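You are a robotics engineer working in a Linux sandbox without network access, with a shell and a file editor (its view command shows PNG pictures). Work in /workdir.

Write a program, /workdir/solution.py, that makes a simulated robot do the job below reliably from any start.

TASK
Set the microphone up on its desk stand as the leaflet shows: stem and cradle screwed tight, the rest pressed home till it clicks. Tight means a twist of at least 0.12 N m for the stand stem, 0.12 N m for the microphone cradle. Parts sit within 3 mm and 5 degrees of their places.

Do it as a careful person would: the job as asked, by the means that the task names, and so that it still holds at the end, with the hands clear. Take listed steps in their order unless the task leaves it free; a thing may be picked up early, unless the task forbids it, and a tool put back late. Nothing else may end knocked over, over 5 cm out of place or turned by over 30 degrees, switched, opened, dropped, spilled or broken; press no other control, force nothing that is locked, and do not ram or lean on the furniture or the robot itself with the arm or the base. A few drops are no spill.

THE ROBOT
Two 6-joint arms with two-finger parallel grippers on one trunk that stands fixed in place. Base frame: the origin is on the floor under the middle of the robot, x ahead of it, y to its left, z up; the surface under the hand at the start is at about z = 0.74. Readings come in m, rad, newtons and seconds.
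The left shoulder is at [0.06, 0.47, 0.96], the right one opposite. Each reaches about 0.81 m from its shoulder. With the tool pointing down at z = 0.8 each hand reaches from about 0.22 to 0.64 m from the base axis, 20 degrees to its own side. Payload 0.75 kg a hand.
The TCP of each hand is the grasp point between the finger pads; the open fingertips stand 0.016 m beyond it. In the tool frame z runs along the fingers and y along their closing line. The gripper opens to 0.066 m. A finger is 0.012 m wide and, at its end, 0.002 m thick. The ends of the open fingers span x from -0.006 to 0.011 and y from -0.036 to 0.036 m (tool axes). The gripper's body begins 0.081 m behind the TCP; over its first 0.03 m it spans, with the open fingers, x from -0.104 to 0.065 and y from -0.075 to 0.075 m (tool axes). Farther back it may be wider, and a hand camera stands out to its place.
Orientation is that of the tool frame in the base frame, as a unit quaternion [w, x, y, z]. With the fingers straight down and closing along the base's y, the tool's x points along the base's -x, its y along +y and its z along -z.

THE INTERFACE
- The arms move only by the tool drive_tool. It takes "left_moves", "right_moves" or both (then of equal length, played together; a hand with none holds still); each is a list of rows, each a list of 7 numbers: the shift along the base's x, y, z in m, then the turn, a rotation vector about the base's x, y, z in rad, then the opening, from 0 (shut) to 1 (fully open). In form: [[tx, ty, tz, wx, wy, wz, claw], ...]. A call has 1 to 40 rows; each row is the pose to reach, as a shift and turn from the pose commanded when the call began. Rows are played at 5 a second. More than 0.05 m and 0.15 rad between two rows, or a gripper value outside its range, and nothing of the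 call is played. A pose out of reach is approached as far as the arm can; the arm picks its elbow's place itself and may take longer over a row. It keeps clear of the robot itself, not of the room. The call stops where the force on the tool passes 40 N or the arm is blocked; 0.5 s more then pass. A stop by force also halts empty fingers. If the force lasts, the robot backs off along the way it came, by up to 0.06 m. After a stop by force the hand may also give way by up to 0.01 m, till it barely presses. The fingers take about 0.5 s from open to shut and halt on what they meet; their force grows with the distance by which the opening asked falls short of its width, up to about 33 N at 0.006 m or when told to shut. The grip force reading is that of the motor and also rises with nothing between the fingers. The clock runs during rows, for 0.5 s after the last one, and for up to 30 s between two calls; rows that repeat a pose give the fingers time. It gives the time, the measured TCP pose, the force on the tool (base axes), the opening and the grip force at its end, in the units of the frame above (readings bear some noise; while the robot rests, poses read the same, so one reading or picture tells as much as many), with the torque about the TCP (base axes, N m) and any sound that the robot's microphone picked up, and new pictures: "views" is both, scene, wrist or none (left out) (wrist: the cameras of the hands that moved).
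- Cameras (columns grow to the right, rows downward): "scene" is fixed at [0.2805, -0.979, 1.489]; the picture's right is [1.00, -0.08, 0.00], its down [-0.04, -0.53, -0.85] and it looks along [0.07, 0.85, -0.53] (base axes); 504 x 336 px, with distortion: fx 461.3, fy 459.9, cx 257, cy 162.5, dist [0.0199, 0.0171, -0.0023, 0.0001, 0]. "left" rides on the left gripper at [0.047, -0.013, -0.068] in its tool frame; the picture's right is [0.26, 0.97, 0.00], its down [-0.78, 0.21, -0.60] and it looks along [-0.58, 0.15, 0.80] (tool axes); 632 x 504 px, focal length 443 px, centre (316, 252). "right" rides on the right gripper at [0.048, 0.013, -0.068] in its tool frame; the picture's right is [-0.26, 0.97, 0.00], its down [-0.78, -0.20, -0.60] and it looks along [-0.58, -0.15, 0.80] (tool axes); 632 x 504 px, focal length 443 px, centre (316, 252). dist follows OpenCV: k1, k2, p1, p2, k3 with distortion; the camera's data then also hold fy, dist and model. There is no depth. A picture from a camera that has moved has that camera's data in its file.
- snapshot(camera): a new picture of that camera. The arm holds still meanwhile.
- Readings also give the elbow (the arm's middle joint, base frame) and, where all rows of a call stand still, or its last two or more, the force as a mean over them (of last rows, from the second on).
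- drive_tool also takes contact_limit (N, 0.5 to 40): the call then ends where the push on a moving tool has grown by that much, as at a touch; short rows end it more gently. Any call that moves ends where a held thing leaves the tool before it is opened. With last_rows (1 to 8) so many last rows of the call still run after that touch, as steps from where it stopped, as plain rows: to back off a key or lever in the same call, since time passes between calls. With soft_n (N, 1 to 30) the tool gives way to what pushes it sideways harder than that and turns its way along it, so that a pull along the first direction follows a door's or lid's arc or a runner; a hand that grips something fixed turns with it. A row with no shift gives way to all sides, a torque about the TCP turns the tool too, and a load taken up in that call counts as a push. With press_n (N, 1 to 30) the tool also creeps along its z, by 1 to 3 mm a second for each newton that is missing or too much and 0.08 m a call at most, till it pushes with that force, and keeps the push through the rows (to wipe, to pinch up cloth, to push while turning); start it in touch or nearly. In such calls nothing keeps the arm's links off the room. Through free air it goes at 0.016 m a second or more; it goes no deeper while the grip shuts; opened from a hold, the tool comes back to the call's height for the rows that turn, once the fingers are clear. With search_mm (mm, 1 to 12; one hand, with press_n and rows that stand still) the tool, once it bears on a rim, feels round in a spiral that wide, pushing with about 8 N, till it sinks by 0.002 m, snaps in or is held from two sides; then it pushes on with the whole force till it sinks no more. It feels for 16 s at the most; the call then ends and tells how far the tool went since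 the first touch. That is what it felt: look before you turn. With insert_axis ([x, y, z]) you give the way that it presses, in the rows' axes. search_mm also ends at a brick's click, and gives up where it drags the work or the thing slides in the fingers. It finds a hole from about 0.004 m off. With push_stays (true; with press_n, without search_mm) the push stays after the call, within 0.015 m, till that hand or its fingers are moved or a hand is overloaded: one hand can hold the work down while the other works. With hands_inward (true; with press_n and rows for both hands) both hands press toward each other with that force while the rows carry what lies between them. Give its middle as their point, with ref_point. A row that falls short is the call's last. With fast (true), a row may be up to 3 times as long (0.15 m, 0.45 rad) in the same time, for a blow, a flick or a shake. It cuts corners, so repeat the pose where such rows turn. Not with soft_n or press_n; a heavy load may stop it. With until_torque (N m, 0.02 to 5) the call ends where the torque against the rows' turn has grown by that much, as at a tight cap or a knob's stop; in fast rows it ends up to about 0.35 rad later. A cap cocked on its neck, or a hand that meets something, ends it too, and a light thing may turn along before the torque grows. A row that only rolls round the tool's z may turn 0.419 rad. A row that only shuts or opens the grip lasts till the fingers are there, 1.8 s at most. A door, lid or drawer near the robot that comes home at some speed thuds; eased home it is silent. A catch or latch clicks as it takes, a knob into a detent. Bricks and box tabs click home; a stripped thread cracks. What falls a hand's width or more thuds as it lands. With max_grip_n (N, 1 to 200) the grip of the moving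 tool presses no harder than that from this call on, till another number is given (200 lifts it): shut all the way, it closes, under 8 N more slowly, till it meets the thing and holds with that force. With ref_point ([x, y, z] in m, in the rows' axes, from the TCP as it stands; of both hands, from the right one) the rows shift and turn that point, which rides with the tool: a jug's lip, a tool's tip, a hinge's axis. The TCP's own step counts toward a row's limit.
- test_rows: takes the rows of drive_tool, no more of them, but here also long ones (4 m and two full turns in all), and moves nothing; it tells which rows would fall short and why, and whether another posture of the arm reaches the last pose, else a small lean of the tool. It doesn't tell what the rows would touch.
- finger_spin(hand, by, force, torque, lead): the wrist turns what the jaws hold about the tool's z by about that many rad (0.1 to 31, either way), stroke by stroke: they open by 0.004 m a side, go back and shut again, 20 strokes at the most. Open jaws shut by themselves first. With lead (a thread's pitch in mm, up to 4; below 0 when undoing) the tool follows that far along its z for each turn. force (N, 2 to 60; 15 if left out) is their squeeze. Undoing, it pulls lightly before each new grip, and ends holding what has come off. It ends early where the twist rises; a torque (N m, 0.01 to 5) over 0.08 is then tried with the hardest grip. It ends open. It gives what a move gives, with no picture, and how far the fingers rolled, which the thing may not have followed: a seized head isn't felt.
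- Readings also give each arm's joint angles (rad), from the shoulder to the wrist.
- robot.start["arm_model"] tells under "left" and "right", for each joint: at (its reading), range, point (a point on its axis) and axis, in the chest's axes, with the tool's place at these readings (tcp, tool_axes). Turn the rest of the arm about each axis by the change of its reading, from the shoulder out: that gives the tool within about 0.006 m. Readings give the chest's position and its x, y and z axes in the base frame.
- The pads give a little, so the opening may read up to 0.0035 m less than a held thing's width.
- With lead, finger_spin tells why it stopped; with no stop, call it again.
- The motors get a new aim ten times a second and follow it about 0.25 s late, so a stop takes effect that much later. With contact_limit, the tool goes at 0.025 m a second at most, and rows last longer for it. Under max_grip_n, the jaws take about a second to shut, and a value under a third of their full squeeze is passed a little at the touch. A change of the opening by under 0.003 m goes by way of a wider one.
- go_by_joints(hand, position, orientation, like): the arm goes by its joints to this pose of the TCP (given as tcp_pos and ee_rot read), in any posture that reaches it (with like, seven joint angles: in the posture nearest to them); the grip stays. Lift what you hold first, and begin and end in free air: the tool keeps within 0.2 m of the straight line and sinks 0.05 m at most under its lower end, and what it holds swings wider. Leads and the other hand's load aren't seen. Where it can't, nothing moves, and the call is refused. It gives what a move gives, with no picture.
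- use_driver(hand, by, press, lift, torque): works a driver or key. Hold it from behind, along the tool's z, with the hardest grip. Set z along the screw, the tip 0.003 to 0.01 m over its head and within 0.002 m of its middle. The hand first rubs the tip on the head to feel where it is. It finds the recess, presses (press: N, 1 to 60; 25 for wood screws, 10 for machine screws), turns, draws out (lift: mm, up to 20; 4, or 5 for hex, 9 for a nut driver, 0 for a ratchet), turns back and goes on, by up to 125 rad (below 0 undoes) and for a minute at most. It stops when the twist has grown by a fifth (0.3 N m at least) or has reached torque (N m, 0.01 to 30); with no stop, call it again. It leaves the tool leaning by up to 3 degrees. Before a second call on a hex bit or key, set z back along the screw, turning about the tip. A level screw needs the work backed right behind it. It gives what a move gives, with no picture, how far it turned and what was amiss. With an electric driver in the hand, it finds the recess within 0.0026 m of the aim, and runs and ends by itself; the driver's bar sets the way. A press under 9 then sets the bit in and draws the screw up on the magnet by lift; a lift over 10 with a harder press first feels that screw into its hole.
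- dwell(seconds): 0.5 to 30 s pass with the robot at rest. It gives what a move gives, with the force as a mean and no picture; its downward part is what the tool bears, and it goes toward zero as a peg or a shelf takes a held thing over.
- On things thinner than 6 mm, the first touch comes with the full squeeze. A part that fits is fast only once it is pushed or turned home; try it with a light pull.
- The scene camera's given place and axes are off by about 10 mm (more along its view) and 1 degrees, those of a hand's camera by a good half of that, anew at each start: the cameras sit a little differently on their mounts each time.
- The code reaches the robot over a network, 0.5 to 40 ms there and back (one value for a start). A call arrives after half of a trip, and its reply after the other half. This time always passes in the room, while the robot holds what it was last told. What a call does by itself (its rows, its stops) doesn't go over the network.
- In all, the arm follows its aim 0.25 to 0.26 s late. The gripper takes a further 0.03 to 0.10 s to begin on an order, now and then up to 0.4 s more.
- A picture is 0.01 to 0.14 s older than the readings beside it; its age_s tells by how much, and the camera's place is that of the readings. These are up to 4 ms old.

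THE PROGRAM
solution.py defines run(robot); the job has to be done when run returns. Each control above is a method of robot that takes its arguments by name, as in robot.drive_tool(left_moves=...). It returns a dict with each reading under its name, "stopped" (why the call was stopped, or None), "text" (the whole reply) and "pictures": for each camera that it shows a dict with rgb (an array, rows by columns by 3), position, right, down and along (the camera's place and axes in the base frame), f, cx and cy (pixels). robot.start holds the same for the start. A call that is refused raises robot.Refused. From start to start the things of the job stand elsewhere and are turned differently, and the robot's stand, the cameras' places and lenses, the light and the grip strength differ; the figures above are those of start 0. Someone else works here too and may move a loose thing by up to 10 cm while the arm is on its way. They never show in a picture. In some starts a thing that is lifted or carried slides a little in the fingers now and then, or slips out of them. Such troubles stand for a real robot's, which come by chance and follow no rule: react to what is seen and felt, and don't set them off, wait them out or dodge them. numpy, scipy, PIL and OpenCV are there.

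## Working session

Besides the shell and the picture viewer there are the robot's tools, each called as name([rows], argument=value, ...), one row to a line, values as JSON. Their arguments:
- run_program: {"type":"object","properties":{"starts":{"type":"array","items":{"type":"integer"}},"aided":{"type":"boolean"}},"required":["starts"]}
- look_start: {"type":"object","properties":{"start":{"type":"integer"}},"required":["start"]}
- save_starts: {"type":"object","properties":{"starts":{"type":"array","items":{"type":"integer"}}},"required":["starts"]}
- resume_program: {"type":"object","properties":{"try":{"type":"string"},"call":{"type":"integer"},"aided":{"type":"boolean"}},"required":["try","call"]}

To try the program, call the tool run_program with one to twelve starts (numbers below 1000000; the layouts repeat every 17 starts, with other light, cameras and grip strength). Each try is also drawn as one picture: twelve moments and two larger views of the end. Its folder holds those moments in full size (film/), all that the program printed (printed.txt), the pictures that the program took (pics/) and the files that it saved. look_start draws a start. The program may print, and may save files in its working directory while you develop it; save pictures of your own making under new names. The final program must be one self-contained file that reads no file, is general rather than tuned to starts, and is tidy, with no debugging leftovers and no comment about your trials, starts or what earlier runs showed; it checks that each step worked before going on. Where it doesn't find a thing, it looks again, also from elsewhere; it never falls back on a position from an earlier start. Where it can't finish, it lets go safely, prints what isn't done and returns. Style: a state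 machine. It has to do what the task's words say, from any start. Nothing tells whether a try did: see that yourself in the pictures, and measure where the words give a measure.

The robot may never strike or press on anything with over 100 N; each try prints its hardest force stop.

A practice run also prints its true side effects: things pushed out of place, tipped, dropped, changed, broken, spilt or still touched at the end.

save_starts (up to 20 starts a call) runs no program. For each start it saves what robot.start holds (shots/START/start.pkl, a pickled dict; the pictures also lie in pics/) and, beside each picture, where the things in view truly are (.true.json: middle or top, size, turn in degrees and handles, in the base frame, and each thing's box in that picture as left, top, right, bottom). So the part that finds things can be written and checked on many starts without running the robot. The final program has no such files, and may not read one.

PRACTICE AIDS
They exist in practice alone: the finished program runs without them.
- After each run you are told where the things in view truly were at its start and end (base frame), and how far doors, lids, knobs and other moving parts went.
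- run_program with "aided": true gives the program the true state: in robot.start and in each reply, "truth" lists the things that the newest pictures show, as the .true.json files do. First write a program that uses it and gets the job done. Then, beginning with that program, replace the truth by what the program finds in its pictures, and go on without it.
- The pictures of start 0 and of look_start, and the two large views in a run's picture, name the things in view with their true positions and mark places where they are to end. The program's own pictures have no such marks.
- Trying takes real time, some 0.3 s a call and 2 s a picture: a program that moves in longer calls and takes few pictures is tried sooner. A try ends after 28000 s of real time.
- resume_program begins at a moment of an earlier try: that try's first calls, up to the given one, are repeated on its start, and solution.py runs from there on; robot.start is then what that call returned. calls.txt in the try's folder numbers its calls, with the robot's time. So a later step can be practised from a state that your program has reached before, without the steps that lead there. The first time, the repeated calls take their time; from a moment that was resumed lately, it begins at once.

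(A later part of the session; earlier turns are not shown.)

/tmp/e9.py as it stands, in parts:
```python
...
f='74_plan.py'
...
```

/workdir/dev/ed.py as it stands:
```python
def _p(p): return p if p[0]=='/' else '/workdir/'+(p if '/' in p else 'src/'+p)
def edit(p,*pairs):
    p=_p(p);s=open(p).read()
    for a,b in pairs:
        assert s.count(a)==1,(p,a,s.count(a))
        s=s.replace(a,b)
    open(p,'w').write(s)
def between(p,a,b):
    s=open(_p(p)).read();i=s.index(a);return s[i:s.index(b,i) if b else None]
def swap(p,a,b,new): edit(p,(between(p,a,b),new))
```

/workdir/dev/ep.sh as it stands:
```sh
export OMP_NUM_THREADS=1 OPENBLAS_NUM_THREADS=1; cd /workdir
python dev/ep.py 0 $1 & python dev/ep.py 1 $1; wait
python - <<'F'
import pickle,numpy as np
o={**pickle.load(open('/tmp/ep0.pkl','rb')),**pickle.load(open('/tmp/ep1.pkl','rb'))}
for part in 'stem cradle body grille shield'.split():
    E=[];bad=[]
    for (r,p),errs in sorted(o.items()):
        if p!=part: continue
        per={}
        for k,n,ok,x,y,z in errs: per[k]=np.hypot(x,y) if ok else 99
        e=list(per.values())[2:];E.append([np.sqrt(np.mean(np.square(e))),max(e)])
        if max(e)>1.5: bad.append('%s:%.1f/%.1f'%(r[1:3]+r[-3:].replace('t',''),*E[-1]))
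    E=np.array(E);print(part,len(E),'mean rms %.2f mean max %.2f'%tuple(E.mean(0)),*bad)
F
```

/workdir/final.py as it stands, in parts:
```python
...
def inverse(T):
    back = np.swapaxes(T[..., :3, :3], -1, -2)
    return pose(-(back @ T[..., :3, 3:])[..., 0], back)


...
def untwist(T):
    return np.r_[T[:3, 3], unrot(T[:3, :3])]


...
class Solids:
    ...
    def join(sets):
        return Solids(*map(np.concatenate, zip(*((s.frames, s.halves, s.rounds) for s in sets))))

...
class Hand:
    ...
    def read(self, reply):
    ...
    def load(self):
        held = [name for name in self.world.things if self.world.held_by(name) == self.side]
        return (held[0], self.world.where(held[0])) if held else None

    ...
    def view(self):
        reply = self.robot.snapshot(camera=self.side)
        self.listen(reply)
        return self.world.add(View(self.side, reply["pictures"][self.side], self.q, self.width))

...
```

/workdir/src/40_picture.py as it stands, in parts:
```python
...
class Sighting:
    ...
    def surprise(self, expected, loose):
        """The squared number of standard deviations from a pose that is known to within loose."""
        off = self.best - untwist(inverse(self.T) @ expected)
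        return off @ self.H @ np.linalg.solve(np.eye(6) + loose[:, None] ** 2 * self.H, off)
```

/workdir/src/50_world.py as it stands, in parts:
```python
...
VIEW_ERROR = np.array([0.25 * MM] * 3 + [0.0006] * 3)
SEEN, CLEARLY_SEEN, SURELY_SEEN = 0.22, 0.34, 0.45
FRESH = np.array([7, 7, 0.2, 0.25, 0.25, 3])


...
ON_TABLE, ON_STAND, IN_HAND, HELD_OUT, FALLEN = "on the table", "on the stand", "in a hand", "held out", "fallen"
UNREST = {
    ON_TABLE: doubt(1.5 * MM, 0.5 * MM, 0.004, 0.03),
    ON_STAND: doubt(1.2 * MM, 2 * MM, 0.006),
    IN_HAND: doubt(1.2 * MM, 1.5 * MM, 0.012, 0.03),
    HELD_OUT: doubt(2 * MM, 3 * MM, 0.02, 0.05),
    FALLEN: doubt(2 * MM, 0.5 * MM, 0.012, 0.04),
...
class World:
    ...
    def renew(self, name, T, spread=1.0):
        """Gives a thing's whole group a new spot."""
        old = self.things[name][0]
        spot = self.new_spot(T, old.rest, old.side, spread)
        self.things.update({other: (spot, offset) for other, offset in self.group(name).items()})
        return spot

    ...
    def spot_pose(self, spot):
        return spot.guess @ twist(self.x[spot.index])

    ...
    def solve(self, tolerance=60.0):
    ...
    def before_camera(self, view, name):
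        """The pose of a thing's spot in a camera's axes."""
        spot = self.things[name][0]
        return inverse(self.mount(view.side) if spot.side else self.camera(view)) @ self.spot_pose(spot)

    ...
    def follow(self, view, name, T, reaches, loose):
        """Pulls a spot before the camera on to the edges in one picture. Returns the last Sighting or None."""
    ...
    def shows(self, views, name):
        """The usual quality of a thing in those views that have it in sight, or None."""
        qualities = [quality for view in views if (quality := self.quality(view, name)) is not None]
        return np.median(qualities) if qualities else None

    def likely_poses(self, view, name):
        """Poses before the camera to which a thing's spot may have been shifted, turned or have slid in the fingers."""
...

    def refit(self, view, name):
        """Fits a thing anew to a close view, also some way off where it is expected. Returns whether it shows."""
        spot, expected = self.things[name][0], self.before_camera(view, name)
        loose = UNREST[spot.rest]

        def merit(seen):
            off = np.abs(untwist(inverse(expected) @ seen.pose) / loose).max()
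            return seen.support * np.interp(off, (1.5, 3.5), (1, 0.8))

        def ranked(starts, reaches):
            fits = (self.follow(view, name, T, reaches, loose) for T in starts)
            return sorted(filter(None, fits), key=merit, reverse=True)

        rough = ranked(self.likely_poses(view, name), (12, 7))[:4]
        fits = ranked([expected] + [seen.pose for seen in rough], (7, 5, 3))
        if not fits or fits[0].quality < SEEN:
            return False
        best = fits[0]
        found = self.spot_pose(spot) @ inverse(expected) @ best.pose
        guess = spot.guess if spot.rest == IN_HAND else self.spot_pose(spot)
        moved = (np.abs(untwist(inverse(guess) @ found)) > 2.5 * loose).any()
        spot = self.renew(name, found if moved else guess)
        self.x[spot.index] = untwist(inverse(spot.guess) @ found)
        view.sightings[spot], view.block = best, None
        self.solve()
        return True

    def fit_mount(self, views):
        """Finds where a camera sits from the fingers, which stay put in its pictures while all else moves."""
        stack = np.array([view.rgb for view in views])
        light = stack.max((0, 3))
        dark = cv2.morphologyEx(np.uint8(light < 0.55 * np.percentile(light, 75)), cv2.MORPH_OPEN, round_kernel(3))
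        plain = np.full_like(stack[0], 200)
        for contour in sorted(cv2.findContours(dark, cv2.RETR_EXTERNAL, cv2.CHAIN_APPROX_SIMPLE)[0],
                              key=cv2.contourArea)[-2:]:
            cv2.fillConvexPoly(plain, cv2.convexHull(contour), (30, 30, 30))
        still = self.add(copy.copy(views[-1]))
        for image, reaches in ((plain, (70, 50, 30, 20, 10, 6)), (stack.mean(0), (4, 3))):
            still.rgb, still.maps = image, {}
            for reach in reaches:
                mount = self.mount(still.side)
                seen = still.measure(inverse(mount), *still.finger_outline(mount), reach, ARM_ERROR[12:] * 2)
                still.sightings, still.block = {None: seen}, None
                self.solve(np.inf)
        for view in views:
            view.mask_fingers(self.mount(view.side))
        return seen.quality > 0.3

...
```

```bash
cd /workdir && cat > dev/d2.py <<'F'
import pickle,numpy as np
np.set_printoptions(precision=1,suppress=True,linewidth=200)
o={**pickle.load(open('/tmp/d1_0.pkl','rb')),**pickle.load(open('/tmp/d1_1.pkl','rb'))}
print(len(o));n=0
for k,(F,m) in sorted(o.items(),key=lambda kv:(kv[0][4],kv[0][2],kv[0][0],kv[0][1])):
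    if not F: continue
    a=max(F[:m],key=lambda f:f[0]) if m else F[0];b=max(F,key=lambda f:f[0])
    if b[1]<.22: continue
    if (b[0]-a[0]>2.5 and np.abs((b[4]-a[4])*[1e3,1e3,.5e3,30,30,30*(k[2] in('base','shield'))]).max()>1):
        n+=1;print(k[0][:3]+k[0][-3:],k[1],k[2],k[3][:5],k[4][-5:],'| %.1f q%.2f s%.0f'%(a[0],a[1],a[3]),'| +%.1f q%.2f/%d s%.0f'%(b[0]-a[0],b[1],b[2],b[3]),(b[4][:3]*1e3).round(0),np.degrees(b[4][3:]).round(0))
print(n)
F
python dev/d2.py
```

```text
1918
043t29 78 shield hand_ d out | 2.1 q0.11 s2 | +87.6 q0.65/164 s17 [ 1. -1.  5.] [-2.  2. -8.]
043t30 90 shield hand_ d out | 43.5 q0.38 s5 | +20.1 q0.53/149 s12 [2. 0. 1.] [ -0.   1. -10.]
042t23 87 body enter  hand | 16.3 q0.21 s0 | +31.4 q0.42/150 s3 [ 0.  0. -3.] [ 0. -0.  0.]
042t28 58 body pick  hand | 12.3 q0.18 s0 | +42.1 q0.48/142 s422 [ -3.  -0. -31.] [0. 2. 0.]
042t28 68 body enter  hand | 0.2 q0.10 s1 | +16.0 q0.22/130 s18 [ 3. -1. -2.] [ 1. -2.  0.]
036t11 75 grille pick  hand | 1.5 q0.11 s1 | +35.7 q0.44/111 s43 [-4.  7.  2.] [-0.  1.  0.]
036t11 79 grille enter  hand | 6.0 q0.16 s0 | +21.8 q0.35/111 s52 [-7.  5.  2.] [-1.  2.  0.]
036t11 80 grille enter  hand | 4.7 q0.15 s1 | +25.4 q0.37/111 s23 [-2.  5. -2.] [-0.  0.  0.]
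036t11 81 grille enter  hand | 5.9 q0.16 s1 | +21.9 q0.35/111 s19 [-1.  5. -2.] [-1. -1.  0.]
037t18 69 grille enter  hand | 4.9 q0.14 s0 | +38.6 q0.48/113 s17 [ 0. -0. -3.] [-3. -1. -0.]
042t22 71 grille enter  hand | 6.3 q0.16 s0 | +42.3 q0.54/111 s12 [ 0. -0. -4.] [ 2.  1. -0.]
037t17 77 shield pick  hand | 17.0 q0.51 s0 | +6.0 q0.66/41 s2 [-3. -2. -1.] [-0.  0. -0.]
037t17 79 shield hand_  hand | 17.8 q0.21 s12 | +28.7 q0.39/160 s16 [ 5.  1. -2.] [-0.  0.  3.]
037t18 77 shield hand_  hand | 14.8 q0.44 s0 | +5.0 q0.52/47 s23 [-14.  -9.   6.] [-4.  6. -0.]
037t18 78 shield hand_  hand | 5.3 q0.14 s3 | +37.0 q0.37/156 s14 [-4. -3.  1.] [ 1. -0.  2.]
037t20 85 shield hand_  hand | 9.9 q0.40 s0 | +6.6 q0.60/33 s0 [-0. -0.  6.] [ 0. -0. -0.]
037t20 86 shield hand_  hand | 14.2 q0.20 s5 | +75.1 q0.67/157 s30 [-5. -3.  5.] [-0. -0.  0.]
042t21 77 shield pick  hand | 15.9 q0.61 s0 | +6.3 q0.65/40 s992 [  0.   1. -49.] [ 0.  0. -0.]
042t21 81 shield hand_  hand | 28.6 q0.48 s1 | +15.5 q0.67/77 s6 [ 1. -1. -1.] [ 0. -0. -4.]
042t21 84 shield enter  hand | 33.2 q0.52 s1 | +12.2 q0.69/77 s7 [ 1. -2. -0.] [-0. -0. -4.]
042t21 85 shield enter  hand | 30.9 q0.50 s1 | +13.0 q0.66/79 s18 [-1.  2.  0.] [ 2.  1. -4.]
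042t23 109 shield hand_  hand | 16.3 q0.20 s13 | +67.6 q0.64/155 s14 [-5. -1.  2.] [0. 0. 0.]
042t23 110 shield hand_  hand | 29.0 q0.36 s3 | +13.5 q0.49/108 s10 [-4.  2. -1.] [0. 1. 1.]
042t23 113 shield hand_  hand | 39.6 q0.46 s1 | +3.6 q0.49/110 s4 [-3.  1.  0.] [ 0.  0. -0.]
042t23 115 shield hand_  hand | 51.0 q0.42 s3 | +33.3 q0.65/153 s6 [-1. -0. -2.] [ 0. -1.  1.]
042t23 119 shield enter  hand | 21.2 q0.33 s5 | +9.1 q0.43/92 s10 [-3. -0. -1.] [-0.  2.  1.]
042t23 120 shield enter  hand | 14.3 q0.30 s0 | +4.5 q0.34/78 s3 [ 0. -1.  4.] [0. 1. 0.]
042t23 137 shield enter  hand | 21.8 q0.42 s1 | +4.6 q0.48/70 s16 [-4.  0. -2.] [0. 6. 2.]
042t24 85 shield hand_  hand | 69.1 q0.50 s7 | +12.7 q0.57/174 s17 [-4.  4.  1.] [-0.  0.  3.]
042t24 87 shield hand_  hand | 25.9 q0.49 s2 | +6.7 q0.59/67 s4 [-3.  1. -1.] [0. 0. 1.]
042t25 77 shield pick  hand | 17.2 q0.55 s0 | +5.6 q0.72/37 s0 [-0. -1.  6.] [ 0. -0.  0.]
042t25 84 shield enter  hand | 7.8 q0.34 s1 | +4.1 q0.48/31 s7 [ 6. -1. -1.] [-1. -6.  2.]
042t26 85 shield pick  hand | 22.3 q0.57 s0 | +7.6 q0.76/45 s3 [ 3. -1. -2.] [-0.  0. -0.]
042t26 86 shield hand_  hand | 10.3 q0.33 s0 | +14.5 q0.59/51 s8 [-10.   2.   4.] [2. 7. 0.]
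042t26 87 shield hand_  hand | 51.4 q0.46 s3 | +12.3 q0.55/141 s13 [ 1. -1. -2.] [1. 2. 3.]
042t27 96 shield enter  hand | 15.3 q0.33 s1 | +15.6 q0.54/71 s54 [  5. -14.   3.] [-7. -3.  1.]
042t27 98 shield enter  hand | 21.2 q0.41 s0 | +2.9 q0.35/96 s117 [-5. 19. -1.] [13.  3.  5.]
042t27 100 shield enter  hand | 17.9 q0.38 s2 | +3.4 q0.33/92 s106 [-4. 12.  5.] [13.  3.  2.]
042t27 101 shield enter  hand | 14.8 q0.29 s1 | +8.9 q0.45/68 s11 [ 1.  4. -1.] [-1.  1.  2.]
042t27 102 shield enter  hand | 12.3 q0.26 s1 | +10.8 q0.44/67 s10 [2. 2. 0.] [-2.  0.  0.]
042t27 103 shield enter  hand | 11.8 q0.25 s1 | +10.3 q0.44/66 s11 [ 2.  3. -0.] [-2. -0. -1.]
042t27 104 shield enter  hand | 9.3 q0.22 s2 | +11.1 q0.40/67 s14 [ 3.  4. -0.] [-1. -0.  1.]
042t27 107 shield enter  hand | 9.5 q0.28 s0 | +4.4 q0.38/49 s61 [  1.  -0. -34.] [ 0. -0.  0.]
042t27 108 shield enter  hand | 12.6 q0.33 s0 | +3.7 q0.39/57 s13 [  1.  -0. -18.] [ 0. -0. -0.]
042t27 109 shield enter  hand | 9.2 q0.26 s1 | +9.6 q0.49/48 s1 [  1.  -0. -34.] [ 0. -0.  2.]
042t27 110 shield enter  hand | 13.1 q0.37 s0 | +6.2 q0.46/53 s9 [  0.  -0. -18.] [-0. -0.  1.]
043t28 89 shield enter  hand | 17.4 q0.42 s0 | +4.1 q0.46/59 s9 [5. 2. 0.] [ 2. -6. -1.]
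043t28 90 shield enter  hand | 16.0 q0.39 s0 | +4.9 q0.45/59 s10 [5. 2. 0.] [ 2. -6. -1.]
043t28 91 shield enter  hand | 15.6 q0.38 s0 | +8.0 q0.50/59 s12 [ 7.  3. -0.] [ 2. -6.  2.]
043t28 95 shield enter  hand | 18.1 q0.41 s0 | +4.0 q0.50/55 s9 [-7. -3.  1.] [-2.  7. -2.]
043t28 98 shield enter  hand | 17.1 q0.39 s0 | +8.0 q0.57/54 s18 [-7. -3.  1.] [-2.  7. -2.]
043t29 76 shield pick  hand | 20.1 q0.64 s0 | +5.6 q0.73/41 s2 [-2. -1. -2.] [ 0. -0.  0.]
043t29 77 shield hand_  hand | 19.1 q0.62 s1 | +9.3 q0.72/46 s14 [-1. -0.  6.] [ 1. -0.  0.]
043t30 88 shield pick  hand | 12.1 q0.63 s0 | +2.6 q0.59/30 s1096 [ -0.  -1. -50.] [-0. -0. -0.]
043t31 76 shield pick  hand | 25.9 q0.76 s0 | +2.6 q0.81/40 s1 [-3. -1.  0.] [0. 0. 0.]
043t31 80 shield hand_  hand | 15.7 q0.62 s1 | +3.4 q0.74/30 s3 [ 1.  2. -1.] [ 1. -0.  2.]
042t22 25 stem enter  hand | 43.1 q0.36 s0 | +13.0 q0.45/160 s2 [-1. -1.  0.] [-0.  0. -0.]
042t23 20 stem pick  hand | 15.9 q0.19 s0 | +33.7 q0.39/171 s41 [ -0.   0. -10.] [-1. -0.  0.]
042t23 22 stem enter  hand | 5.9 q0.14 s1 | +35.9 q0.46/116 s268 [ -1.   1. -25.] [2. 1. 0.]
042t24 25 stem enter  hand | 25.0 q0.25 s2 | +33.6 q0.45/168 s13 [ 0.  0. -5.] [ 0. -0.  0.]
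042t27 26 stem enter  hand | 21.1 q0.30 s4 | +11.6 q0.38/118 s6 [1. 0. 3.] [ 0. -1. -0.]
043t27 24 stem enter  hand | 24.2 q0.32 s1 | +4.1 q0.35/111 s1 [ 0.  0. -1.] [ 1.  0. -0.]
037t18 47 cradle screw stand | 1.3 q0.11 s0 | +73.0 q0.50/187 s4 [-2.  1. -1.] [-0. -0.  0.]
037t20 57 cradle screw stand | -4.0 q0.08 s0 | +71.9 q0.47/184 s4 [ 1. -2. -0.] [ 0.  0. -0.]
042t23 74 cradle screw stand | -3.3 q0.08 s1 | +71.1 q0.48/178 s7 [ 3. -1. -1.] [ 0. -0. -0.]
042t23 75 cradle screw stand | -4.8 q0.07 s0 | +68.6 q0.46/178 s3 [ 2. -1. -0.] [ 0.  0. -0.]
042t23 76 cradle screw stand | -4.3 q0.08 s0 | +66.8 q0.45/178 s3 [ 2. -1. -1.] [ 0.  0. -0.]
042t23 77 cradle screw stand | -2.2 q0.09 s0 | +68.4 q0.47/178 s9 [ 1. -4. -1.] [ 0.  0. -0.]
042t23 79 cradle screw stand | -5.2 q0.07 s0 | +70.4 q0.47/178 s3 [ 1. -1. -1.] [ 0.  0. -0.]
042t26 63 cradle check stand | 93.8 q0.52 s0 | +3.9 q0.54/224 s2 [ 2.  2. -1.] [ 0. -0. -0.]
043t23 74 cradle screw stand | -4.3 q0.08 s1 | +70.9 q0.47/179 s7 [ 1. -3. -1.] [ 0.  0. -0.]
043t23 76 cradle screw stand | -5.0 q0.07 s0 | +70.9 q0.47/178 s6 [ 1. -3. -1.] [-0.  0. -0.]
043t23 77 cradle screw stand | -2.5 q0.09 s1 | +42.9 q0.33/178 s5 [-2. -1. -1.] [0. 0. 0.]
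043t23 78 cradle screw stand | -0.3 q0.10 s1 | +63.0 q0.45/178 s4 [ 1. -2. -0.] [-0. -0. -0.]
036t11 83 grille check stand | 34.5 q0.38 s0 | +4.3 q0.41/124 s3 [ 0. -3. -3.] [-0.  0.  0.]
036t11 86 grille check stand | 46.4 q0.47 s1 | +3.5 q0.50/124 s2 [ 2.  0. -2.] [-0. -0.  0.]
036t11 95 grille check stand | 50.7 q0.51 s1 | +9.1 q0.58/124 s5 [ 4.  0. -4.] [ 0. -0. -0.]
036t11 99 grille check stand | 45.9 q0.46 s1 | +11.0 q0.55/126 s7 [ 3. -2. -3.] [ 0. -0. -0.]
036t11 100 grille pick stand | 2.7 q0.12 s0 | +53.1 q0.56/122 s17 [ 4. -2. -4.] [-0.  0.  0.]
036t11 103 grille check stand | 45.4 q0.46 s1 | +8.6 q0.53/126 s6 [ 1.  5. -5.] [-0. -0.  0.]
036t11 107 grille check stand | 55.1 q0.54 s1 | +4.6 q0.58/124 s3 [ 1.  2. -3.] [ 0. -0. -0.]
036t11 111 grille check stand | 50.7 q0.51 s1 | +5.8 q0.56/124 s4 [ 3. -0. -3.] [ 0. -0.  0.]
043t27 124 grille check stand | 59.9 q0.58 s0 | +4.0 q0.62/124 s2 [ 1.  2. -3.] [-0. -0.  0.]
036t11 120 shield check stand | 32.3 q0.41 s0 | +9.4 q0.50/104 s6 [ 4. -2. -3.] [-1.  0. -0.]
042t25 86 shield check stand | 34.7 q0.37 s1 | +8.2 q0.44/127 s17 [-6.  1.  0.] [-0. -0. -0.]
042t25 88 shield pick stand | 70.6 q0.60 s9 | +18.4 q0.73/142 s16 [-6.  2. -1.] [ 0.  0. -0.]
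042t27 111 shield pick stand | -2.9 q0.08 s0 | +21.8 q0.23/141 s48 [5. 5. 9.] [-0.  0.  0.]
043t29 85 shield check stand | 63.0 q0.70 s4 | +3.7 q0.74/105 s5 [-2. -2. -1.] [-0.  0.  0.]
043t31 85 shield check stand | 68.3 q0.66 s1 | +7.7 q0.70/127 s3 [ 3. -5. -3.] [ 0. -0.  0.]
037t19 29 stem screw stand | 7.1 q0.16 s4 | +19.4 q0.32/119 s11 [-2.  3. -3.] [-0. -0.  0.]
037t20 33 stem screw stand | 0.9 q0.11 s0 | +36.6 q0.41/122 s4 [-1. -2. -0.] [-0.  0. -0.]
037t20 37 stem screw stand | 31.6 q0.36 s1 | +5.4 q0.40/123 s2 [ 0. -1. -2.] [-0.  0.  0.]
042t21 28 stem screw stand | 39.4 q0.35 s1 | +4.7 q0.37/162 s5 [-1.  1. -3.] [0. 0. 0.]
042t23 57 stem screw stand | 32.3 q0.35 s2 | +3.0 q0.38/128 s2 [-1. -1.  1.] [-0. -0.  0.]
042t23 58 stem screw stand | -3.5 q0.07 s1 | +33.3 q0.34/122 s4 [-2. -2.  0.] [ 0. -0. -0.]
042t23 59 stem screw stand | 31.7 q0.33 s2 | +6.1 q0.38/134 s1 [-1. -1. -1.] [ 0.  0. -0.]
042t25 36 stem check stand | 46.5 q0.49 s2 | +4.1 q0.52/121 s5 [ 2. -1. -4.] [ 0.  0. -0.]
042t27 27 stem screw stand | 8.3 q0.15 s0 | +21.7 q0.26/182 s40 [-5.  5.  6.] [ 0. -0. -0.]
042t27 28 stem screw stand | 10.8 q0.20 s1 | +7.4 q0.25/122 s30 [-1.  4.  9.] [-0.  1.  0.]
042t27 29 stem screw stand | 27.5 q0.26 s1 | +37.3 q0.46/182 s62 [ 1.  0. 16.] [-0. -0.  0.]
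042t27 30 stem screw stand | 14.3 q0.24 s1 | +3.3 q0.25/121 s28 [-0.  4.  8.] [-0.  0.  0.]
042t27 31 stem screw stand | 25.1 q0.27 s0 | +13.7 q0.32/180 s53 [ 1.  1. 15.] [ 1. -0. -0.]
042t27 32 stem screw stand | 14.8 q0.24 s1 | +4.6 q0.26/121 s27 [-0.  3.  9.] [-0.  0. -0.]
042t27 34 stem check stand | 26.0 q0.26 s3 | +37.0 q0.44/188 s22 [ 3. -2.  8.] [-0.  0. -0.]
042t27 36 stem screw stand | 8.4 q0.15 s0 | +48.1 q0.41/181 s39 [-5. -2.  9.] [ 0. -0. -0.]
042t27 37 stem screw stand | 16.2 q0.23 s3 | +16.2 q0.38/117 s15 [-1.  3.  6.] [-0.  0. -0.]
043t23 25 stem screw stand | 14.7 q0.18 s4 | +55.5 q0.49/182 s12 [ 1. -4.  1.] [-0.  0. -0.]
043t23 26 stem screw stand | 33.8 q0.36 s1 | +2.7 q0.36/143 s3 [-1.  0. -3.] [0. 0. 0.]
043t23 36 stem screw stand | -7.1 q0.04 s0 | +40.4 q0.37/125 s6 [ 2. -1. -1.] [ 0. -0.  0.]
043t23 45 stem screw stand | -5.8 q0.05 s0 | +30.2 q0.29/128 s7 [ 2. -3. -1.] [-0.  0. -0.]
043t27 79 stem screw stand | 26.5 q0.32 s0 | +5.1 q0.36/122 s3 [ 0.  1. -3.] [ 0. -0. -0.]
043t30 47 stem check stand | 68.9 q0.47 s2 | +4.8 q0.49/188 s4 [0. 0. 6.] [ 0. -0. -0.]
036t11 49 base enter table | 21.4 q0.50 s1 | +3.9 q0.55/56 s2 [ 0. -1.  0.] [  0.   0. -17.]
036t11 67 base enter table | 58.3 q0.43 s1 | +4.3 q0.46/175 s2 [1. 0. 1.] [ 0. -0.  7.]
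036t11 79 base enter table | 6.4 q0.24 s0 | +2.6 q0.30/46 s0 [-0. -0.  1.] [-0.  0.  7.]
036t11 117 base enter table | 15.9 q0.36 s0 | +6.1 q0.36/83 s53 [10.  8.  0.] [-0. -0.  0.]
037t17 41 base enter table | 74.2 q0.54 s2 | +3.1 q0.55/173 s3 [ 1. -1. -1.] [  0.   0. -12.]
037t17 51 base screw table | 65.0 q0.62 s0 | +3.0 q0.61/134 s2 [ 0. -0.  0.] [0. 0. 3.]
037t17 53 base screw table | 68.6 q0.59 s1 | +6.5 q0.63/143 s3 [-1. -1. -0.] [-0.  0.  3.]
037t17 54 base screw table | 64.2 q0.59 s0 | +3.0 q0.59/136 s3 [-0. -0.  0.] [0. 0. 3.]
037t18 21 base enter table | 37.4 q0.68 s1 | +5.1 q0.74/66 s3 [ 0. -0.  1.] [-0.  0.  2.]
037t18 83 base enter table | 29.6 q0.33 s0 | +3.9 q0.36/127 s5 [-2. -1.  0.] [-1.  0.  0.]
037t19 21 base enter table | 32.9 q0.58 s0 | +3.5 q0.54/82 s35 [-1. -0.  0.] [ -0.  -0. -11.]
037t20 36 base screw table | -1.3 q0.07 s1 | +31.4 q0.77/45 s12 [ 2. -5.  0.] [ 0.  0. -0.]
042t21 85 base enter table | 41.7 q0.37 s0 | +2.8 q0.39/154 s1 [ 1. -1. -0.] [-0.  0. 17.]
042t22 41 base enter table | 80.1 q0.52 s1 | +4.6 q0.55/190 s2 [ 1. -0. -0.] [ 0. -0. -7.]
042t23 48 base enter table | 14.9 q0.31 s0 | +13.9 q0.44/84 s37 [-1.  4.  1.] [ 0.  0. 10.]
042t23 67 base enter table | 35.8 q0.51 s1 | +3.9 q0.55/89 s2 [ 0. -0. -0.] [ 0. -0. 12.]
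042t23 72 base screw table | 33.8 q0.58 s6 | +4.0 q0.63/71 s7 [-1. -3.  1.] [-0.  0.  7.]
042t23 73 base screw table | 31.9 q0.57 s0 | +3.3 q0.60/70 s1 [ 0. -1.  0.] [-0.  0. -2.]
042t23 74 base screw table | 14.4 q0.30 s1 | +22.5 q0.60/74 s4 [3. 1. 0.] [0. 0. 0.]
042t23 77 base screw table | 15.5 q0.29 s3 | +21.7 q0.59/76 s8 [ 4. -1.  0.] [-0.  0. -0.]
042t23 81 base check table | 97.3 q0.39 s2 | +31.7 q0.49/334 s65 [ 1. -1. -0.] [ -0.   0. -14.]
042t23 90 base check table | 191.0 q0.48 s1 | +35.6 q0.54/516 s81 [-1.  1. -0.] [  0.   0. -16.]
042t23 103 base check table | 167.5 q0.42 s1 | +36.6 q0.49/521 s96 [-0.  1.  0.] [  0.   0. -17.]
042t23 118 base enter table | 27.6 q0.26 s2 | +16.3 q0.36/168 s83 [ 1. -1.  0.] [ -0.   0. -16.]
042t23 122 base check table | 126.2 q0.42 s3 | +27.9 q0.49/398 s107 [-2.  1.  1.] [  0.   0. -18.]
042t24 19 base draw_ table | 31.6 q0.33 s7 | +11.1 q0.41/139 s9 [-1. -0.  1.] [-0.  1. -0.]
042t24 89 base enter table | 29.8 q0.40 s1 | +3.1 q0.45/93 s3 [ 2. -1. -0.] [-0. -0. -7.]
042t24 91 base enter table | 21.6 q0.39 s0 | +3.0 q0.41/78 s0 [ 1. -0. -0.] [-0. -0.  2.]
042t25 83 base enter table | 18.9 q0.40 s2 | +2.6 q0.44/64 s3 [ 2. -1. -0.] [-0.  0. -2.]
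042t26 35 base check table | 72.2 q0.46 s3 | +10.3 q0.51/200 s6 [ 2. -1. -2.] [-0. -0. -0.]
042t26 68 base enter table | 51.8 q0.43 s0 | +3.6 q0.45/159 s1 [-0. -1.  0.] [-0. -0.  2.]
042t26 91 base enter table | 32.6 q0.38 s1 | +3.2 q0.42/113 s2 [ 1. -1. -1.] [-0. -0.  7.]
042t26 92 base enter table | 23.4 q0.28 s0 | +2.8 q0.30/129 s1 [ 0. -0. -0.] [-0. -0. -7.]
042t27 51 base enter table | 37.7 q0.50 s1 | +5.3 q0.55/95 s2 [-0.  1.  1.] [  0.   0. -17.]
042t27 59 base screw table | 62.1 q0.55 s3 | +3.5 q0.57/139 s3 [ 2. -1.  0.] [-0. -0. -2.]
042t27 96 base enter table | 13.0 q0.32 s0 | +3.2 q0.37/61 s0 [-0.  1.  0.] [ -0.  -0. -17.]
042t27 101 base enter table | 17.8 q0.46 s0 | +2.8 q0.48/54 s0 [ 0. -1.  0.] [  0.  -0. -17.]
042t27 105 base enter table | 39.8 q0.31 s1 | +3.3 q0.33/185 s116 [-1.  0. -0.] [  0.   0. -19.]
042t27 106 base enter table | 18.6 q0.35 s1 | +3.4 q0.39/77 s1 [ 1. -1.  0.] [ 0. -0. -7.]
042t27 108 base enter table | 10.7 q0.30 s0 | +3.5 q0.35/56 s0 [-0.  1.  0.] [-0. -0. -7.]
042t27 109 base enter table | 7.8 q0.28 s0 | +3.5 q0.35/45 s3 [-1.  3.  0.] [-0. -0. -2.]
042t27 110 base enter table | 9.6 q0.28 s2 | +3.8 q0.36/52 s17 [-4.  4. -1.] [ 0.  0. -0.]
042t28 40 base enter table | 72.1 q0.54 s2 | +2.7 q0.56/163 s2 [ 1. -0. -0.] [0. 0. 7.]
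042t28 50 base screw table | 66.3 q0.61 s0 | +2.6 q0.63/129 s0 [ 0.  0. -0.] [ 0.  0. -7.]
042t28 77 base enter table | 90.6 q0.46 s0 | +2.8 q0.47/255 s0 [-0.  0.  0.] [ 0. -0. -2.]
042t28 85 base enter table | 83.6 q0.49 s0 | +4.1 q0.51/215 s1 [ 0. -0.  0.] [ 0.  0. -2.]
043t23 74 base screw table | 17.0 q0.35 s2 | +19.7 q0.60/73 s5 [3. 1. 0.] [-0. -0.  0.]
043t23 81 base check table | 97.2 q0.49 s1 | +26.1 q0.59/253 s27 [ 2. -1. -0.] [ 0. -0. -9.]
043t23 86 base carry table | 74.0 q0.52 s0 | +3.1 q0.53/179 s1 [ 1. -1.  0.] [-0. -0. -7.]
043t23 90 base check table | 196.8 q0.48 s2 | +28.9 q0.53/520 s33 [-0.  1. -0.] [  0.   0. -10.]
043t27 21 base carry table | 24.0 q0.45 s8 | +11.1 q0.59/71 s12 [-1.  3.  1.] [ 0. -0. -4.]
043t27 47 base carry table | 30.0 q0.56 s1 | +5.8 q0.65/65 s4 [-0. -0. -1.] [ 1. -0. -1.]
043t27 73 base carry table | 31.0 q0.56 s6 | +3.3 q0.64/64 s20 [-3. -1. -1.] [0. 0. 6.]
043t27 86 base screw table | 26.3 q0.74 s2 | +3.6 q0.85/40 s1 [ 1. -1.  0.] [ 0. -0. 12.]
043t27 130 base carry table | 13.7 q0.34 s0 | +2.7 q0.37/60 s0 [ 0. -1. -0.] [-0.  0. -2.]
043t28 55 base screw table | 63.5 q0.56 s0 | +3.6 q0.59/136 s0 [ 0. -0.  0.] [ 0. -0. -2.]
043t28 56 base screw table | 66.6 q0.59 s0 | +3.4 q0.59/143 s12 [-0.  0.  0.] [0. 0. 6.]
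043t28 69 base carry table | 69.6 q0.51 s1 | +4.0 q0.52/174 s1 [1. 0. 0.] [0. 0. 2.]
043t28 92 base enter table | 30.7 q0.34 s0 | +4.2 q0.33/150 s0 [-0. -0.  0.] [-0.  0. -2.]
043t29 40 base carry table | 56.4 q0.49 s2 | +5.2 q0.52/145 s4 [ 1.  1. -0.] [  1.   0. -17.]
043t29 54 base check table | 136.1 q0.65 s0 | +6.3 q0.65/259 s74 [-0. -1. -0.] [-0. -0. 15.]
043t29 83 base enter table | 39.5 q0.37 s0 | +3.1 q0.38/151 s0 [-0.  0.  0.] [ -0.  -0. -17.]
043t30 21 base carry table | 27.0 q0.63 s1 | +2.7 q0.68/51 s1 [ 1. -1.  0.] [-0. -0.  2.]
043t30 53 base carry table | 35.0 q0.58 s0 | +2.9 q0.61/74 s1 [-0. -0.  0.] [ 0.  0. 17.]
043t30 55 base enter table | 26.3 q0.50 s0 | +3.0 q0.54/66 s0 [ 0.  0. -0.] [ 0.  0. 17.]
043t30 71 base carry table | 74.4 q0.49 s1 | +2.7 q0.51/190 s1 [ 0. -2.  0.] [  0.   0. -17.]
043t30 80 base carry table | 33.9 q0.45 s0 | +3.3 q0.48/98 s1 [-0. -0.  1.] [-0. -0. 12.]
043t30 94 base carry table | 42.8 q0.41 s1 | +4.9 q0.43/144 s2 [ 2. -0. -0.] [-0. -0.  2.]
043t30 95 base enter table | 32.9 q0.37 s0 | +3.0 q0.40/121 s1 [-0. -0.  0.] [-0. -0.  7.]
043t30 97 base enter table | 21.0 q0.30 s0 | +7.4 q0.37/107 s3 [-0. -1.  0.] [-1.  0. 17.]
043t30 99 base enter table | 27.7 q0.36 s0 | +2.7 q0.36/117 s1 [-0.  1. -0.] [  0.  -0. -12.]
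043t30 104 base enter table | 15.7 q0.26 s0 | +4.5 q0.32/93 s1 [-0. -1. -0.] [-0.  0. -7.]
043t30 106 base enter table | 21.8 q0.38 s1 | +6.3 q0.36/110 s6 [ 1. -1. -1.] [-1. -0.  0.]
043t30 107 base enter table | 32.7 q0.39 s1 | +3.9 q0.41/117 s1 [ 0. -0.  0.] [ 0. -0.  7.]
043t31 45 base screw table | 55.3 q0.51 s0 | +3.4 q0.53/137 s9 [-1.  0. -0.] [-0.  0. 10.]
043t31 54 base check table | 102.6 q0.52 s0 | +11.6 q0.54/261 s19 [ 1.  0. -1.] [-0. -0. -7.]
043t31 84 base enter table | 32.1 q0.32 s0 | +2.5 q0.33/149 s0 [0. 0. 0.] [-0. -0. 12.]
037t18 75 shield pick table | 38.2 q0.51 s0 | +4.2 q0.56/93 s2 [ 2.  1. -1.] [ 0. -0. -0.]
037t20 82 shield pick table | 63.6 q0.66 s2 | +7.8 q0.74/112 s4 [ 1.  3. -1.] [ 0. -0.  0.]
042t21 75 shield pick table | 66.4 q0.68 s1 | +12.3 q0.77/117 s7 [-2. -1.  1.] [-0.  0.  3.]
042t24 81 shield pick table | 66.0 q0.68 s2 | +2.9 q0.70/114 s4 [ 2. -1.  1.] [-0. -0.  1.]
042t25 75 shield pick table | 71.5 q0.72 s2 | +2.9 q0.74/116 s3 [-1.  1. -0.] [0. 0. 2.]
042t25 76 shield pick table | 44.4 q0.62 s0 | +6.3 q0.70/84 s2 [-2. -0. -1.] [-0.  0. -1.]
042t26 83 shield pick table | 53.6 q0.55 s4 | +10.8 q0.63/121 s11 [-5.  1.  1.] [ 0.  0. -0.]
043t29 74 shield pick table | 65.1 q0.65 s2 | +12.8 q0.76/118 s5 [-1. -2. -1.] [-0.  0.  1.]
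043t31 74 shield pick table | 63.5 q0.63 s1 | +11.6 q0.72/122 s7 [-3. -0.  1.] [0. 0. 2.]
042t26 18 stem pick table | 38.4 q0.31 s3 | +7.7 q0.35/185 s10 [-0. -2.  1.] [-0.  1. -0.]
199
```

```bash
cd /workdir && python - <<'F'
exec(open('/workdir/dev/ed.py').read())
swap('50_world.py',"    def refit(self, view, name):","    def fit_mount(",'''    def refit(self, view, name):
        """Fits a thing anew to a close view, also some way off where it is expected. Returns whether it shows."""
        spot, expected = self.things[name][0], self.before_camera(view, name)
        loose, camera = UNREST[spot.rest], self.spot_pose(spot) @ inverse(expected)
        guess = spot.guess if spot.rest == IN_HAND else self.spot_pose(spot)

        def merit(seen):
            off = untwist(inverse(expected) @ seen.pose) / loose
            return seen.support - min(off @ off / 3, DECISIVE)

        def ranked(starts, reaches):
            fits = (self.follow(view, name, T, reaches, loose) for T in starts)
            return sorted(filter(None, fits), key=merit, reverse=True)

        rough = ranked(self.likely_poses(view, name), (12, 7))[:4]
        fits = ranked([expected] + [seen.pose for seen in rough], (7, 5, 3))
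        if not fits or fits[0].quality < SEEN:
            return False
        best = fits[0]
        moved = best.surprise(inverse(camera) @ guess, loose) > (16 if spot.side else 36)
        spot = self.renew(name, camera @ best.pose if moved else guess)
        self.x[spot.index] = untwist(inverse(spot.guess) @ camera @ best.pose)
        view.sightings[spot], view.block = best, None
        self.solve()
        return True

''')
edit('50_world.py',("SEEN, CLEARLY_SEEN, SURELY_SEEN = 0.22, 0.34, 0.45\n","SEEN, CLEARLY_SEEN, SURELY_SEEN = 0.22, 0.34, 0.45\nDECISIVE = 9\n"))
F
cat > /tmp/p1.py <<'F'
UNREST[ON_TABLE][5]=0.012
F
time sh dev/ep.sh; sh dev/ep.sh /tmp/p1.py
```

```text
stem 18 mean rms 0.64 mean max 0.80 4223:1.5/1.9 4327:1.9/2.4
cradle 18 mean rms 1.01 mean max 1.16 4227:8.4/8.9
body 17 mean rms 0.80 mean max 0.92 3718:2.3/2.7 4328:1.7/1.7
grille 17 mean rms 1.13 mean max 1.20 3611:5.0/5.3 3718:1.5/1.5 4223:2.0/2.0 4328:2.3/2.5
shield 15 mean rms 2.14 mean max 2.83 3611:2.6/2.9 3717:2.1/2.5 3718:1.3/2.0 3720:3.7/4.2 4221:1.5/1.7 4222:4.1/5.1 4224:2.0/2.2 4225:2.2/2.8 4327:1.4/1.7 4328:2.8/3.7 4330:4.3/8.6
stem 18 mean rms 0.56 mean max 0.71 4223:1.3/1.7
cradle 18 mean rms 1.01 mean max 1.16 4227:8.4/8.9
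body 17 mean rms 0.80 mean max 0.92 3718:2.3/2.7 4328:1.7/1.7
grille 17 mean rms 1.14 mean max 1.21 3611:5.0/5.3 3718:1.5/1.5 4223:2.0/2.0 4328:2.3/2.5
shield 15 mean rms 2.04 mean max 2.71 3611:2.0/2.2 3717:1.8/2.3 3718:1.4/2.0 3720:3.7/4.2 4221:1.6/1.8 4222:4.1/5.1 4224:1.9/2.2 4225:1.9/2.2 4327:1.5/1.7 4328:2.8/3.7 4330:4.3/8.7
real	2m42.742s
user	4m52.304s
sys	0m2.013s
```

```bash
cd /workdir && cat > dev/ep2.py <<'F'
import pickle,numpy as np,sys
o={**pickle.load(open('/tmp/ep0.pkl','rb')),**pickle.load(open('/tmp/ep1.pkl','rb'))}
for (r,p),errs in sorted(o.items()):
    if p==sys.argv[1]: print(r,' '.join('%d%s(%.1f %.1f)'%(k,n[0],x,y) for k,n,ok,x,y,z in errs[-16:]))
F
python dev/ep2.py shield
```

```text
036_start11 114s(1.4 -0.1) 115b(1.8 0.0) 116s(1.6 -0.0) 116b(2.2 0.4) 117s(2.3 0.4) 117b(2.2 0.4) 118s(2.1 0.4) 118b(1.6 0.2)
037_start17 81s(1.1 -1.7) 82b(1.8 -1.9) 83s(2.1 -2.0) 83b(1.4 -1.5) 84s(1.4 -1.5) 84b(1.5 -1.7) 85s(0.7 -1.1) 85b(0.2 -0.7)
037_start18 80s(1.1 -1.5) 81b(0.6 -0.0) 82s(-1.0 0.8) 82b(-1.9 0.4) 83s(-1.6 0.3) 83b(-1.3 0.3) 84s(-0.9 0.1) 84b(-1.2 -0.0) 85s(-1.3 0.3) 85b(-0.4 0.6) 86s(-0.4 0.5) 86b(-1.2 0.4)
037_start20 88s(3.7 -3.3) 89b(4.5 -2.3) 90s(4.9 -2.3) 90b(3.7 -2.0) 91s(3.4 -1.7) 91b(3.9 -1.7) 92s(2.5 -1.6) 92b(1.8 -1.3)
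042_start21 81s(-0.5 1.2) 82b(-0.7 0.7) 83s(-0.5 0.7) 83b(-1.2 1.4) 84s(-1.2 1.4) 84b(-1.2 1.2) 85s(0.7 -1.8) 85b(0.1 -1.1)
042_start22 78s(-3.0 3.2) 79b(-2.7 3.9) 80s(-1.9 3.6) 80b(-3.2 3.9) 81s(-3.2 4.0) 81b(-2.5 3.4) 82s(0.8 -2.9) 82b(0.5 -2.7)
042_start23 135s(0.8 0.2) 136b(0.2 0.5) 137s(0.4 0.8) 137b(0.0 1.4) 138s(0.1 1.5) 138b(0.1 0.6) 139s(-0.1 0.6) 139b(-0.2 0.7) 140s(-0.4 0.7) 140b(-0.3 0.9)
042_start24 87s(-1.3 0.8) 88b(-0.2 0.7) 89s(0.2 0.5) 89b(-1.3 1.1) 90s(-1.6 1.3) 90b(-1.4 1.3) 91s(-1.3 1.3) 91b(-1.7 1.4)
042_start25 81s(0.2 -0.7) 82b(0.3 -0.4) 83s(0.4 -0.3) 83b(-1.5 0.7) 84s(-1.6 1.1) 84b(-1.5 1.2) 85s(-2.1 0.8) 85b(-1.7 1.3)
042_start26 89s(2.4 -0.8) 90b(2.3 -0.9) 91s(2.1 -0.9) 91b(1.1 -0.5) 92s(1.2 -0.7) 92b(0.9 -0.5) 93s(0.5 -0.6) 93b(0.3 -0.5)
043_start27 128s(0.5 -1.6) 129b(1.4 -1.7) 129s(1.5 -1.5) 130s(1.6 -1.5) 130b(1.4 -1.0) 131s(1.5 -0.9) 131b(1.3 -1.0) 132s(1.2 -1.0) 132b(0.7 -0.7)
043_start28 94s(2.7 0.0) 94b(2.8 0.3) 95s(2.8 0.1) 95b(2.6 0.2) 96s(2.6 -0.0) 96b(2.8 0.0) 97s(2.4 0.3) 97b(2.2 0.4) 98s(2.1 0.0) 98b(3.7 0.3) 99s(4.0 0.1) 99b(3.2 -0.2) 100s(3.2 -0.5) 100b(2.8 -0.6) 101s(2.3 -0.5) 101b(2.0 -0.5)
043_start29 80s(1.8 -1.2) 81b(1.9 -1.0) 82s(1.9 -1.2) 82b(0.5 -1.0) 83s(0.4 -1.0) 83b(0.9 -1.1) 84s(0.8 -1.2) 84b(0.6 -1.0)
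043_start30 101s(-1.0 -0.1) 101b(-0.7 -0.1) 102s(-1.0 0.0) 102b(-0.9 -0.3) 103s(-1.9 0.0) 103b(-2.0 0.1) 104s(-2.1 -0.2) 104b(-1.8 0.4) 105s(-6.7 2.4) 105b(-6.8 2.4) 106s(-6.7 2.6) 106b(-8.3 2.4) 107s(-8.3 2.4) 107b(-7.4 3.4) 108s(-7.4 3.8) 108b(-7.2 3.5)
043_start31 80s(1.7 -1.4) 81b(1.5 -1.7) 82s(1.8 -1.6) 82b(0.5 -0.2) 83s(0.5 -0.2) 83b(0.5 -0.0) 84s(0.5 -0.1) 84b(0.1 -0.1)
```

```bash
cd /workdir && sed -i 's/ON_TABLE: doubt(1.5 \* MM, 0.5 \* MM, 0.004, 0.03)/ON_TABLE: doubt(1.5 * MM, 0.5 * MM, 0.004, 0.012)/' src/50_world.py && grep -n "enter shield" -A75 runs/043_start30/log.txt | grep -v follow | cut -c1-190 | tail -22; cat dev/c2.py
```

```text
217:== 440 t786 enter shield right
218-  v95 c443 r shield q0.47/72 d[ 0.1  0.2 -0.1][ 0.3  0.2 -0.9] base q0.38/121 d[-0.3 -0.2  0.1][-0.1  0.   0. ] off[ 0.6  1.3 18. ] l0.5
219-  v96 c449 r shield q0.48/73 d[ 0.1 -0.  -0. ][ 0.   0.1 -0.1] base q0.34/131 d[-0.4  0.2  0. ][0. 0. 0.] off[-0.5  0.5 18.7] l0.3
223-  v97 c453 r shield q0.45/73 d[0.1 0.1 0. ][ 0.1 -0.1 -0.3] base q0.38/108 d[-0.2 -0.7  0. ][-0.3  0.  -2.5] off[1.  3.7 1.6] l0.6
224-  v98 c457 r shield q0.49/72 d[-0.2 -0.1  0. ][-0.1  0.   0.3] base q0.34/126 d[ 0.2  0.6 -0.1][0.2 0.  0. ] off[-0.5 -0.1 18. ] l0.1
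229-  v99 c462 r shield q0.47/72 d[0.2 0.  0.2][ 0.  -0.2 -0.2] base q0.36/122 d[-0.5  0.7 -0.2][0.2 0.  0. ] off[-1.1 -0.9 14.3] l0.2
230-  v100 c470 r shield q0.47/71 d[-0.1 -0.   0. ][ 0.   0.2 -0.5] base q0.41/125 d[ 0.3 -0.2  0.4][0. 0. 0.] off[-1.5  0.8 19.7] l0.6
231-  v101 c473 r shield q0.48/72 d[-0.2  0.1  0.1][0.  0.  0.4] base q0.37/130 d[-0.  -0.1 -0.1][0. 0. 0.] off[-0.6 -0.  18.8] l0.2
237-  v102 c479 r shield q0.47/72 d[-0.1  0.1  0.3][ 0.  -0.2  0. ] base q0.37/124 d[ 0.1  0.  -0.3][-0.1  0.   0. ] off[-0.7  1.4 14.5] l0.6
238-  v103 c482 r shield q0.45/75 d[-1.3  0.5  0.6][ 0.3  0.7 -4. ] base q0.35/123 d[-0.2  0.2  0.3][0.1 0.  0. ] off[ 0.   0.2 19. ] l0.8
244-  v104 c488 r shield q0.46/74 d[-0.1 -0.2  0.5][-0.2  0.5 -2.4] base q0.38/92 d[-0.4 -0.9 -0.3][-0.2  0.1  0. ] off[ 1.9  1.7 15.1] l0.8
245-  v105 c492 r shield q0.47/73 d[ 0.2 -0.  -0. ][0. 0. 0.] base q0.36/97 d[0.2 0.4 0.2][ 0.3 -0.1  0. ] off[ 0.4  0.3 19.7] l0.4
251-  v106 c498 r shield q0.45/74 d[ 2.5 -0.8 -0.5][-0.3 -0.7 -2.5] base q0.37/110 d[ 0.5 -0.6 -0.4][-0.4  0.   2.5] off[ 1.3 -2.8 14.3] l0.9
252-  v107 c502 r shield q0.44/74 d[0.1 0.  0. ][ 0.   0.  -0.1] base q0.42/113 d[ 0.2 -0.2  0.4][ 0.2 -0.1  0. ] off[-0.5  1.  19. ] l0.4
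258-  v108 c508 r shield q0.43/75 d[0.  0.3 0. ][ 0.2 -0.1  0. ] base q0.39/98 d[-0.2  0.4  0. ][0.1 0.  0. ] off[0.4 0.7 3.6] l0.4
259-== 508 t858 press shield right
261-  ! 510 None snap
263-== 514 t866 check shield right
264-  v109 c520 r base q0.53/578 d[-0.8  1.7  0. ][0.1 0.  0.2] shield q0.78/123 d[-0.6  0.3  0.4][0. 0. 0.] off[ 0.1 -1.6  0.4] l0.1
265-  shows shield 2 0.77 [ 0.439 -0.034  0.753] 0.0
266-== 520 t878 finish None right
# raw pictures with the recorded fits: c2.py cols scale y0 y1 x0 x1 run:view ...
exec(open('/workdir/dev/cases.py').read())
ims=[];y0,y1,x0,x1=map(int,sys.argv[3:7]);sc=2
for a in sys.argv[7:]:
    run,k=a.split(':');run='/workdir/runs/'+run;V,d,C=run_data(run);cs=[c for c in C if c['k']==int(k)]
    w,v=world_of(run,cs[-1]);im=cv2.resize((255*(v.rgb[...,::-1]/255.)**.55).astype(np.uint8),None,fx=sc,fy=sc,interpolation=cv2.INTER_CUBIC)
    for c,col in zip(cs,((0,255,0),(0,0,255))):
        for u in v.project(apply(c['seen'],w.edges(v,c['name'],c['seen'])[0])):
            if (abs(u)<2000).all(): cv2.circle(im,tuple(((u+.5)*sc).astype(int).tolist()),1,col,-1)
    im=np.ascontiguousarray(im[::-1,::-1][y0*sc:y1*sc,x0*sc:x1*sc]);cv2.putText(im,a,(5,20),0,.7,(0,255,0),2);ims.append(im)
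tile(ims,int(sys.argv[1]),'/tmp/a.jpg',float(sys.argv[2]))
```

```bash
cd /workdir && export OMP_NUM_THREADS=1 OPENBLAS_NUM_THREADS=1; python dev/c2.py 2 0.75 0 504 0 632 043_start30:97 043_start30:105 043_start28:95 042_start22:81
```

```text
(no output)
```

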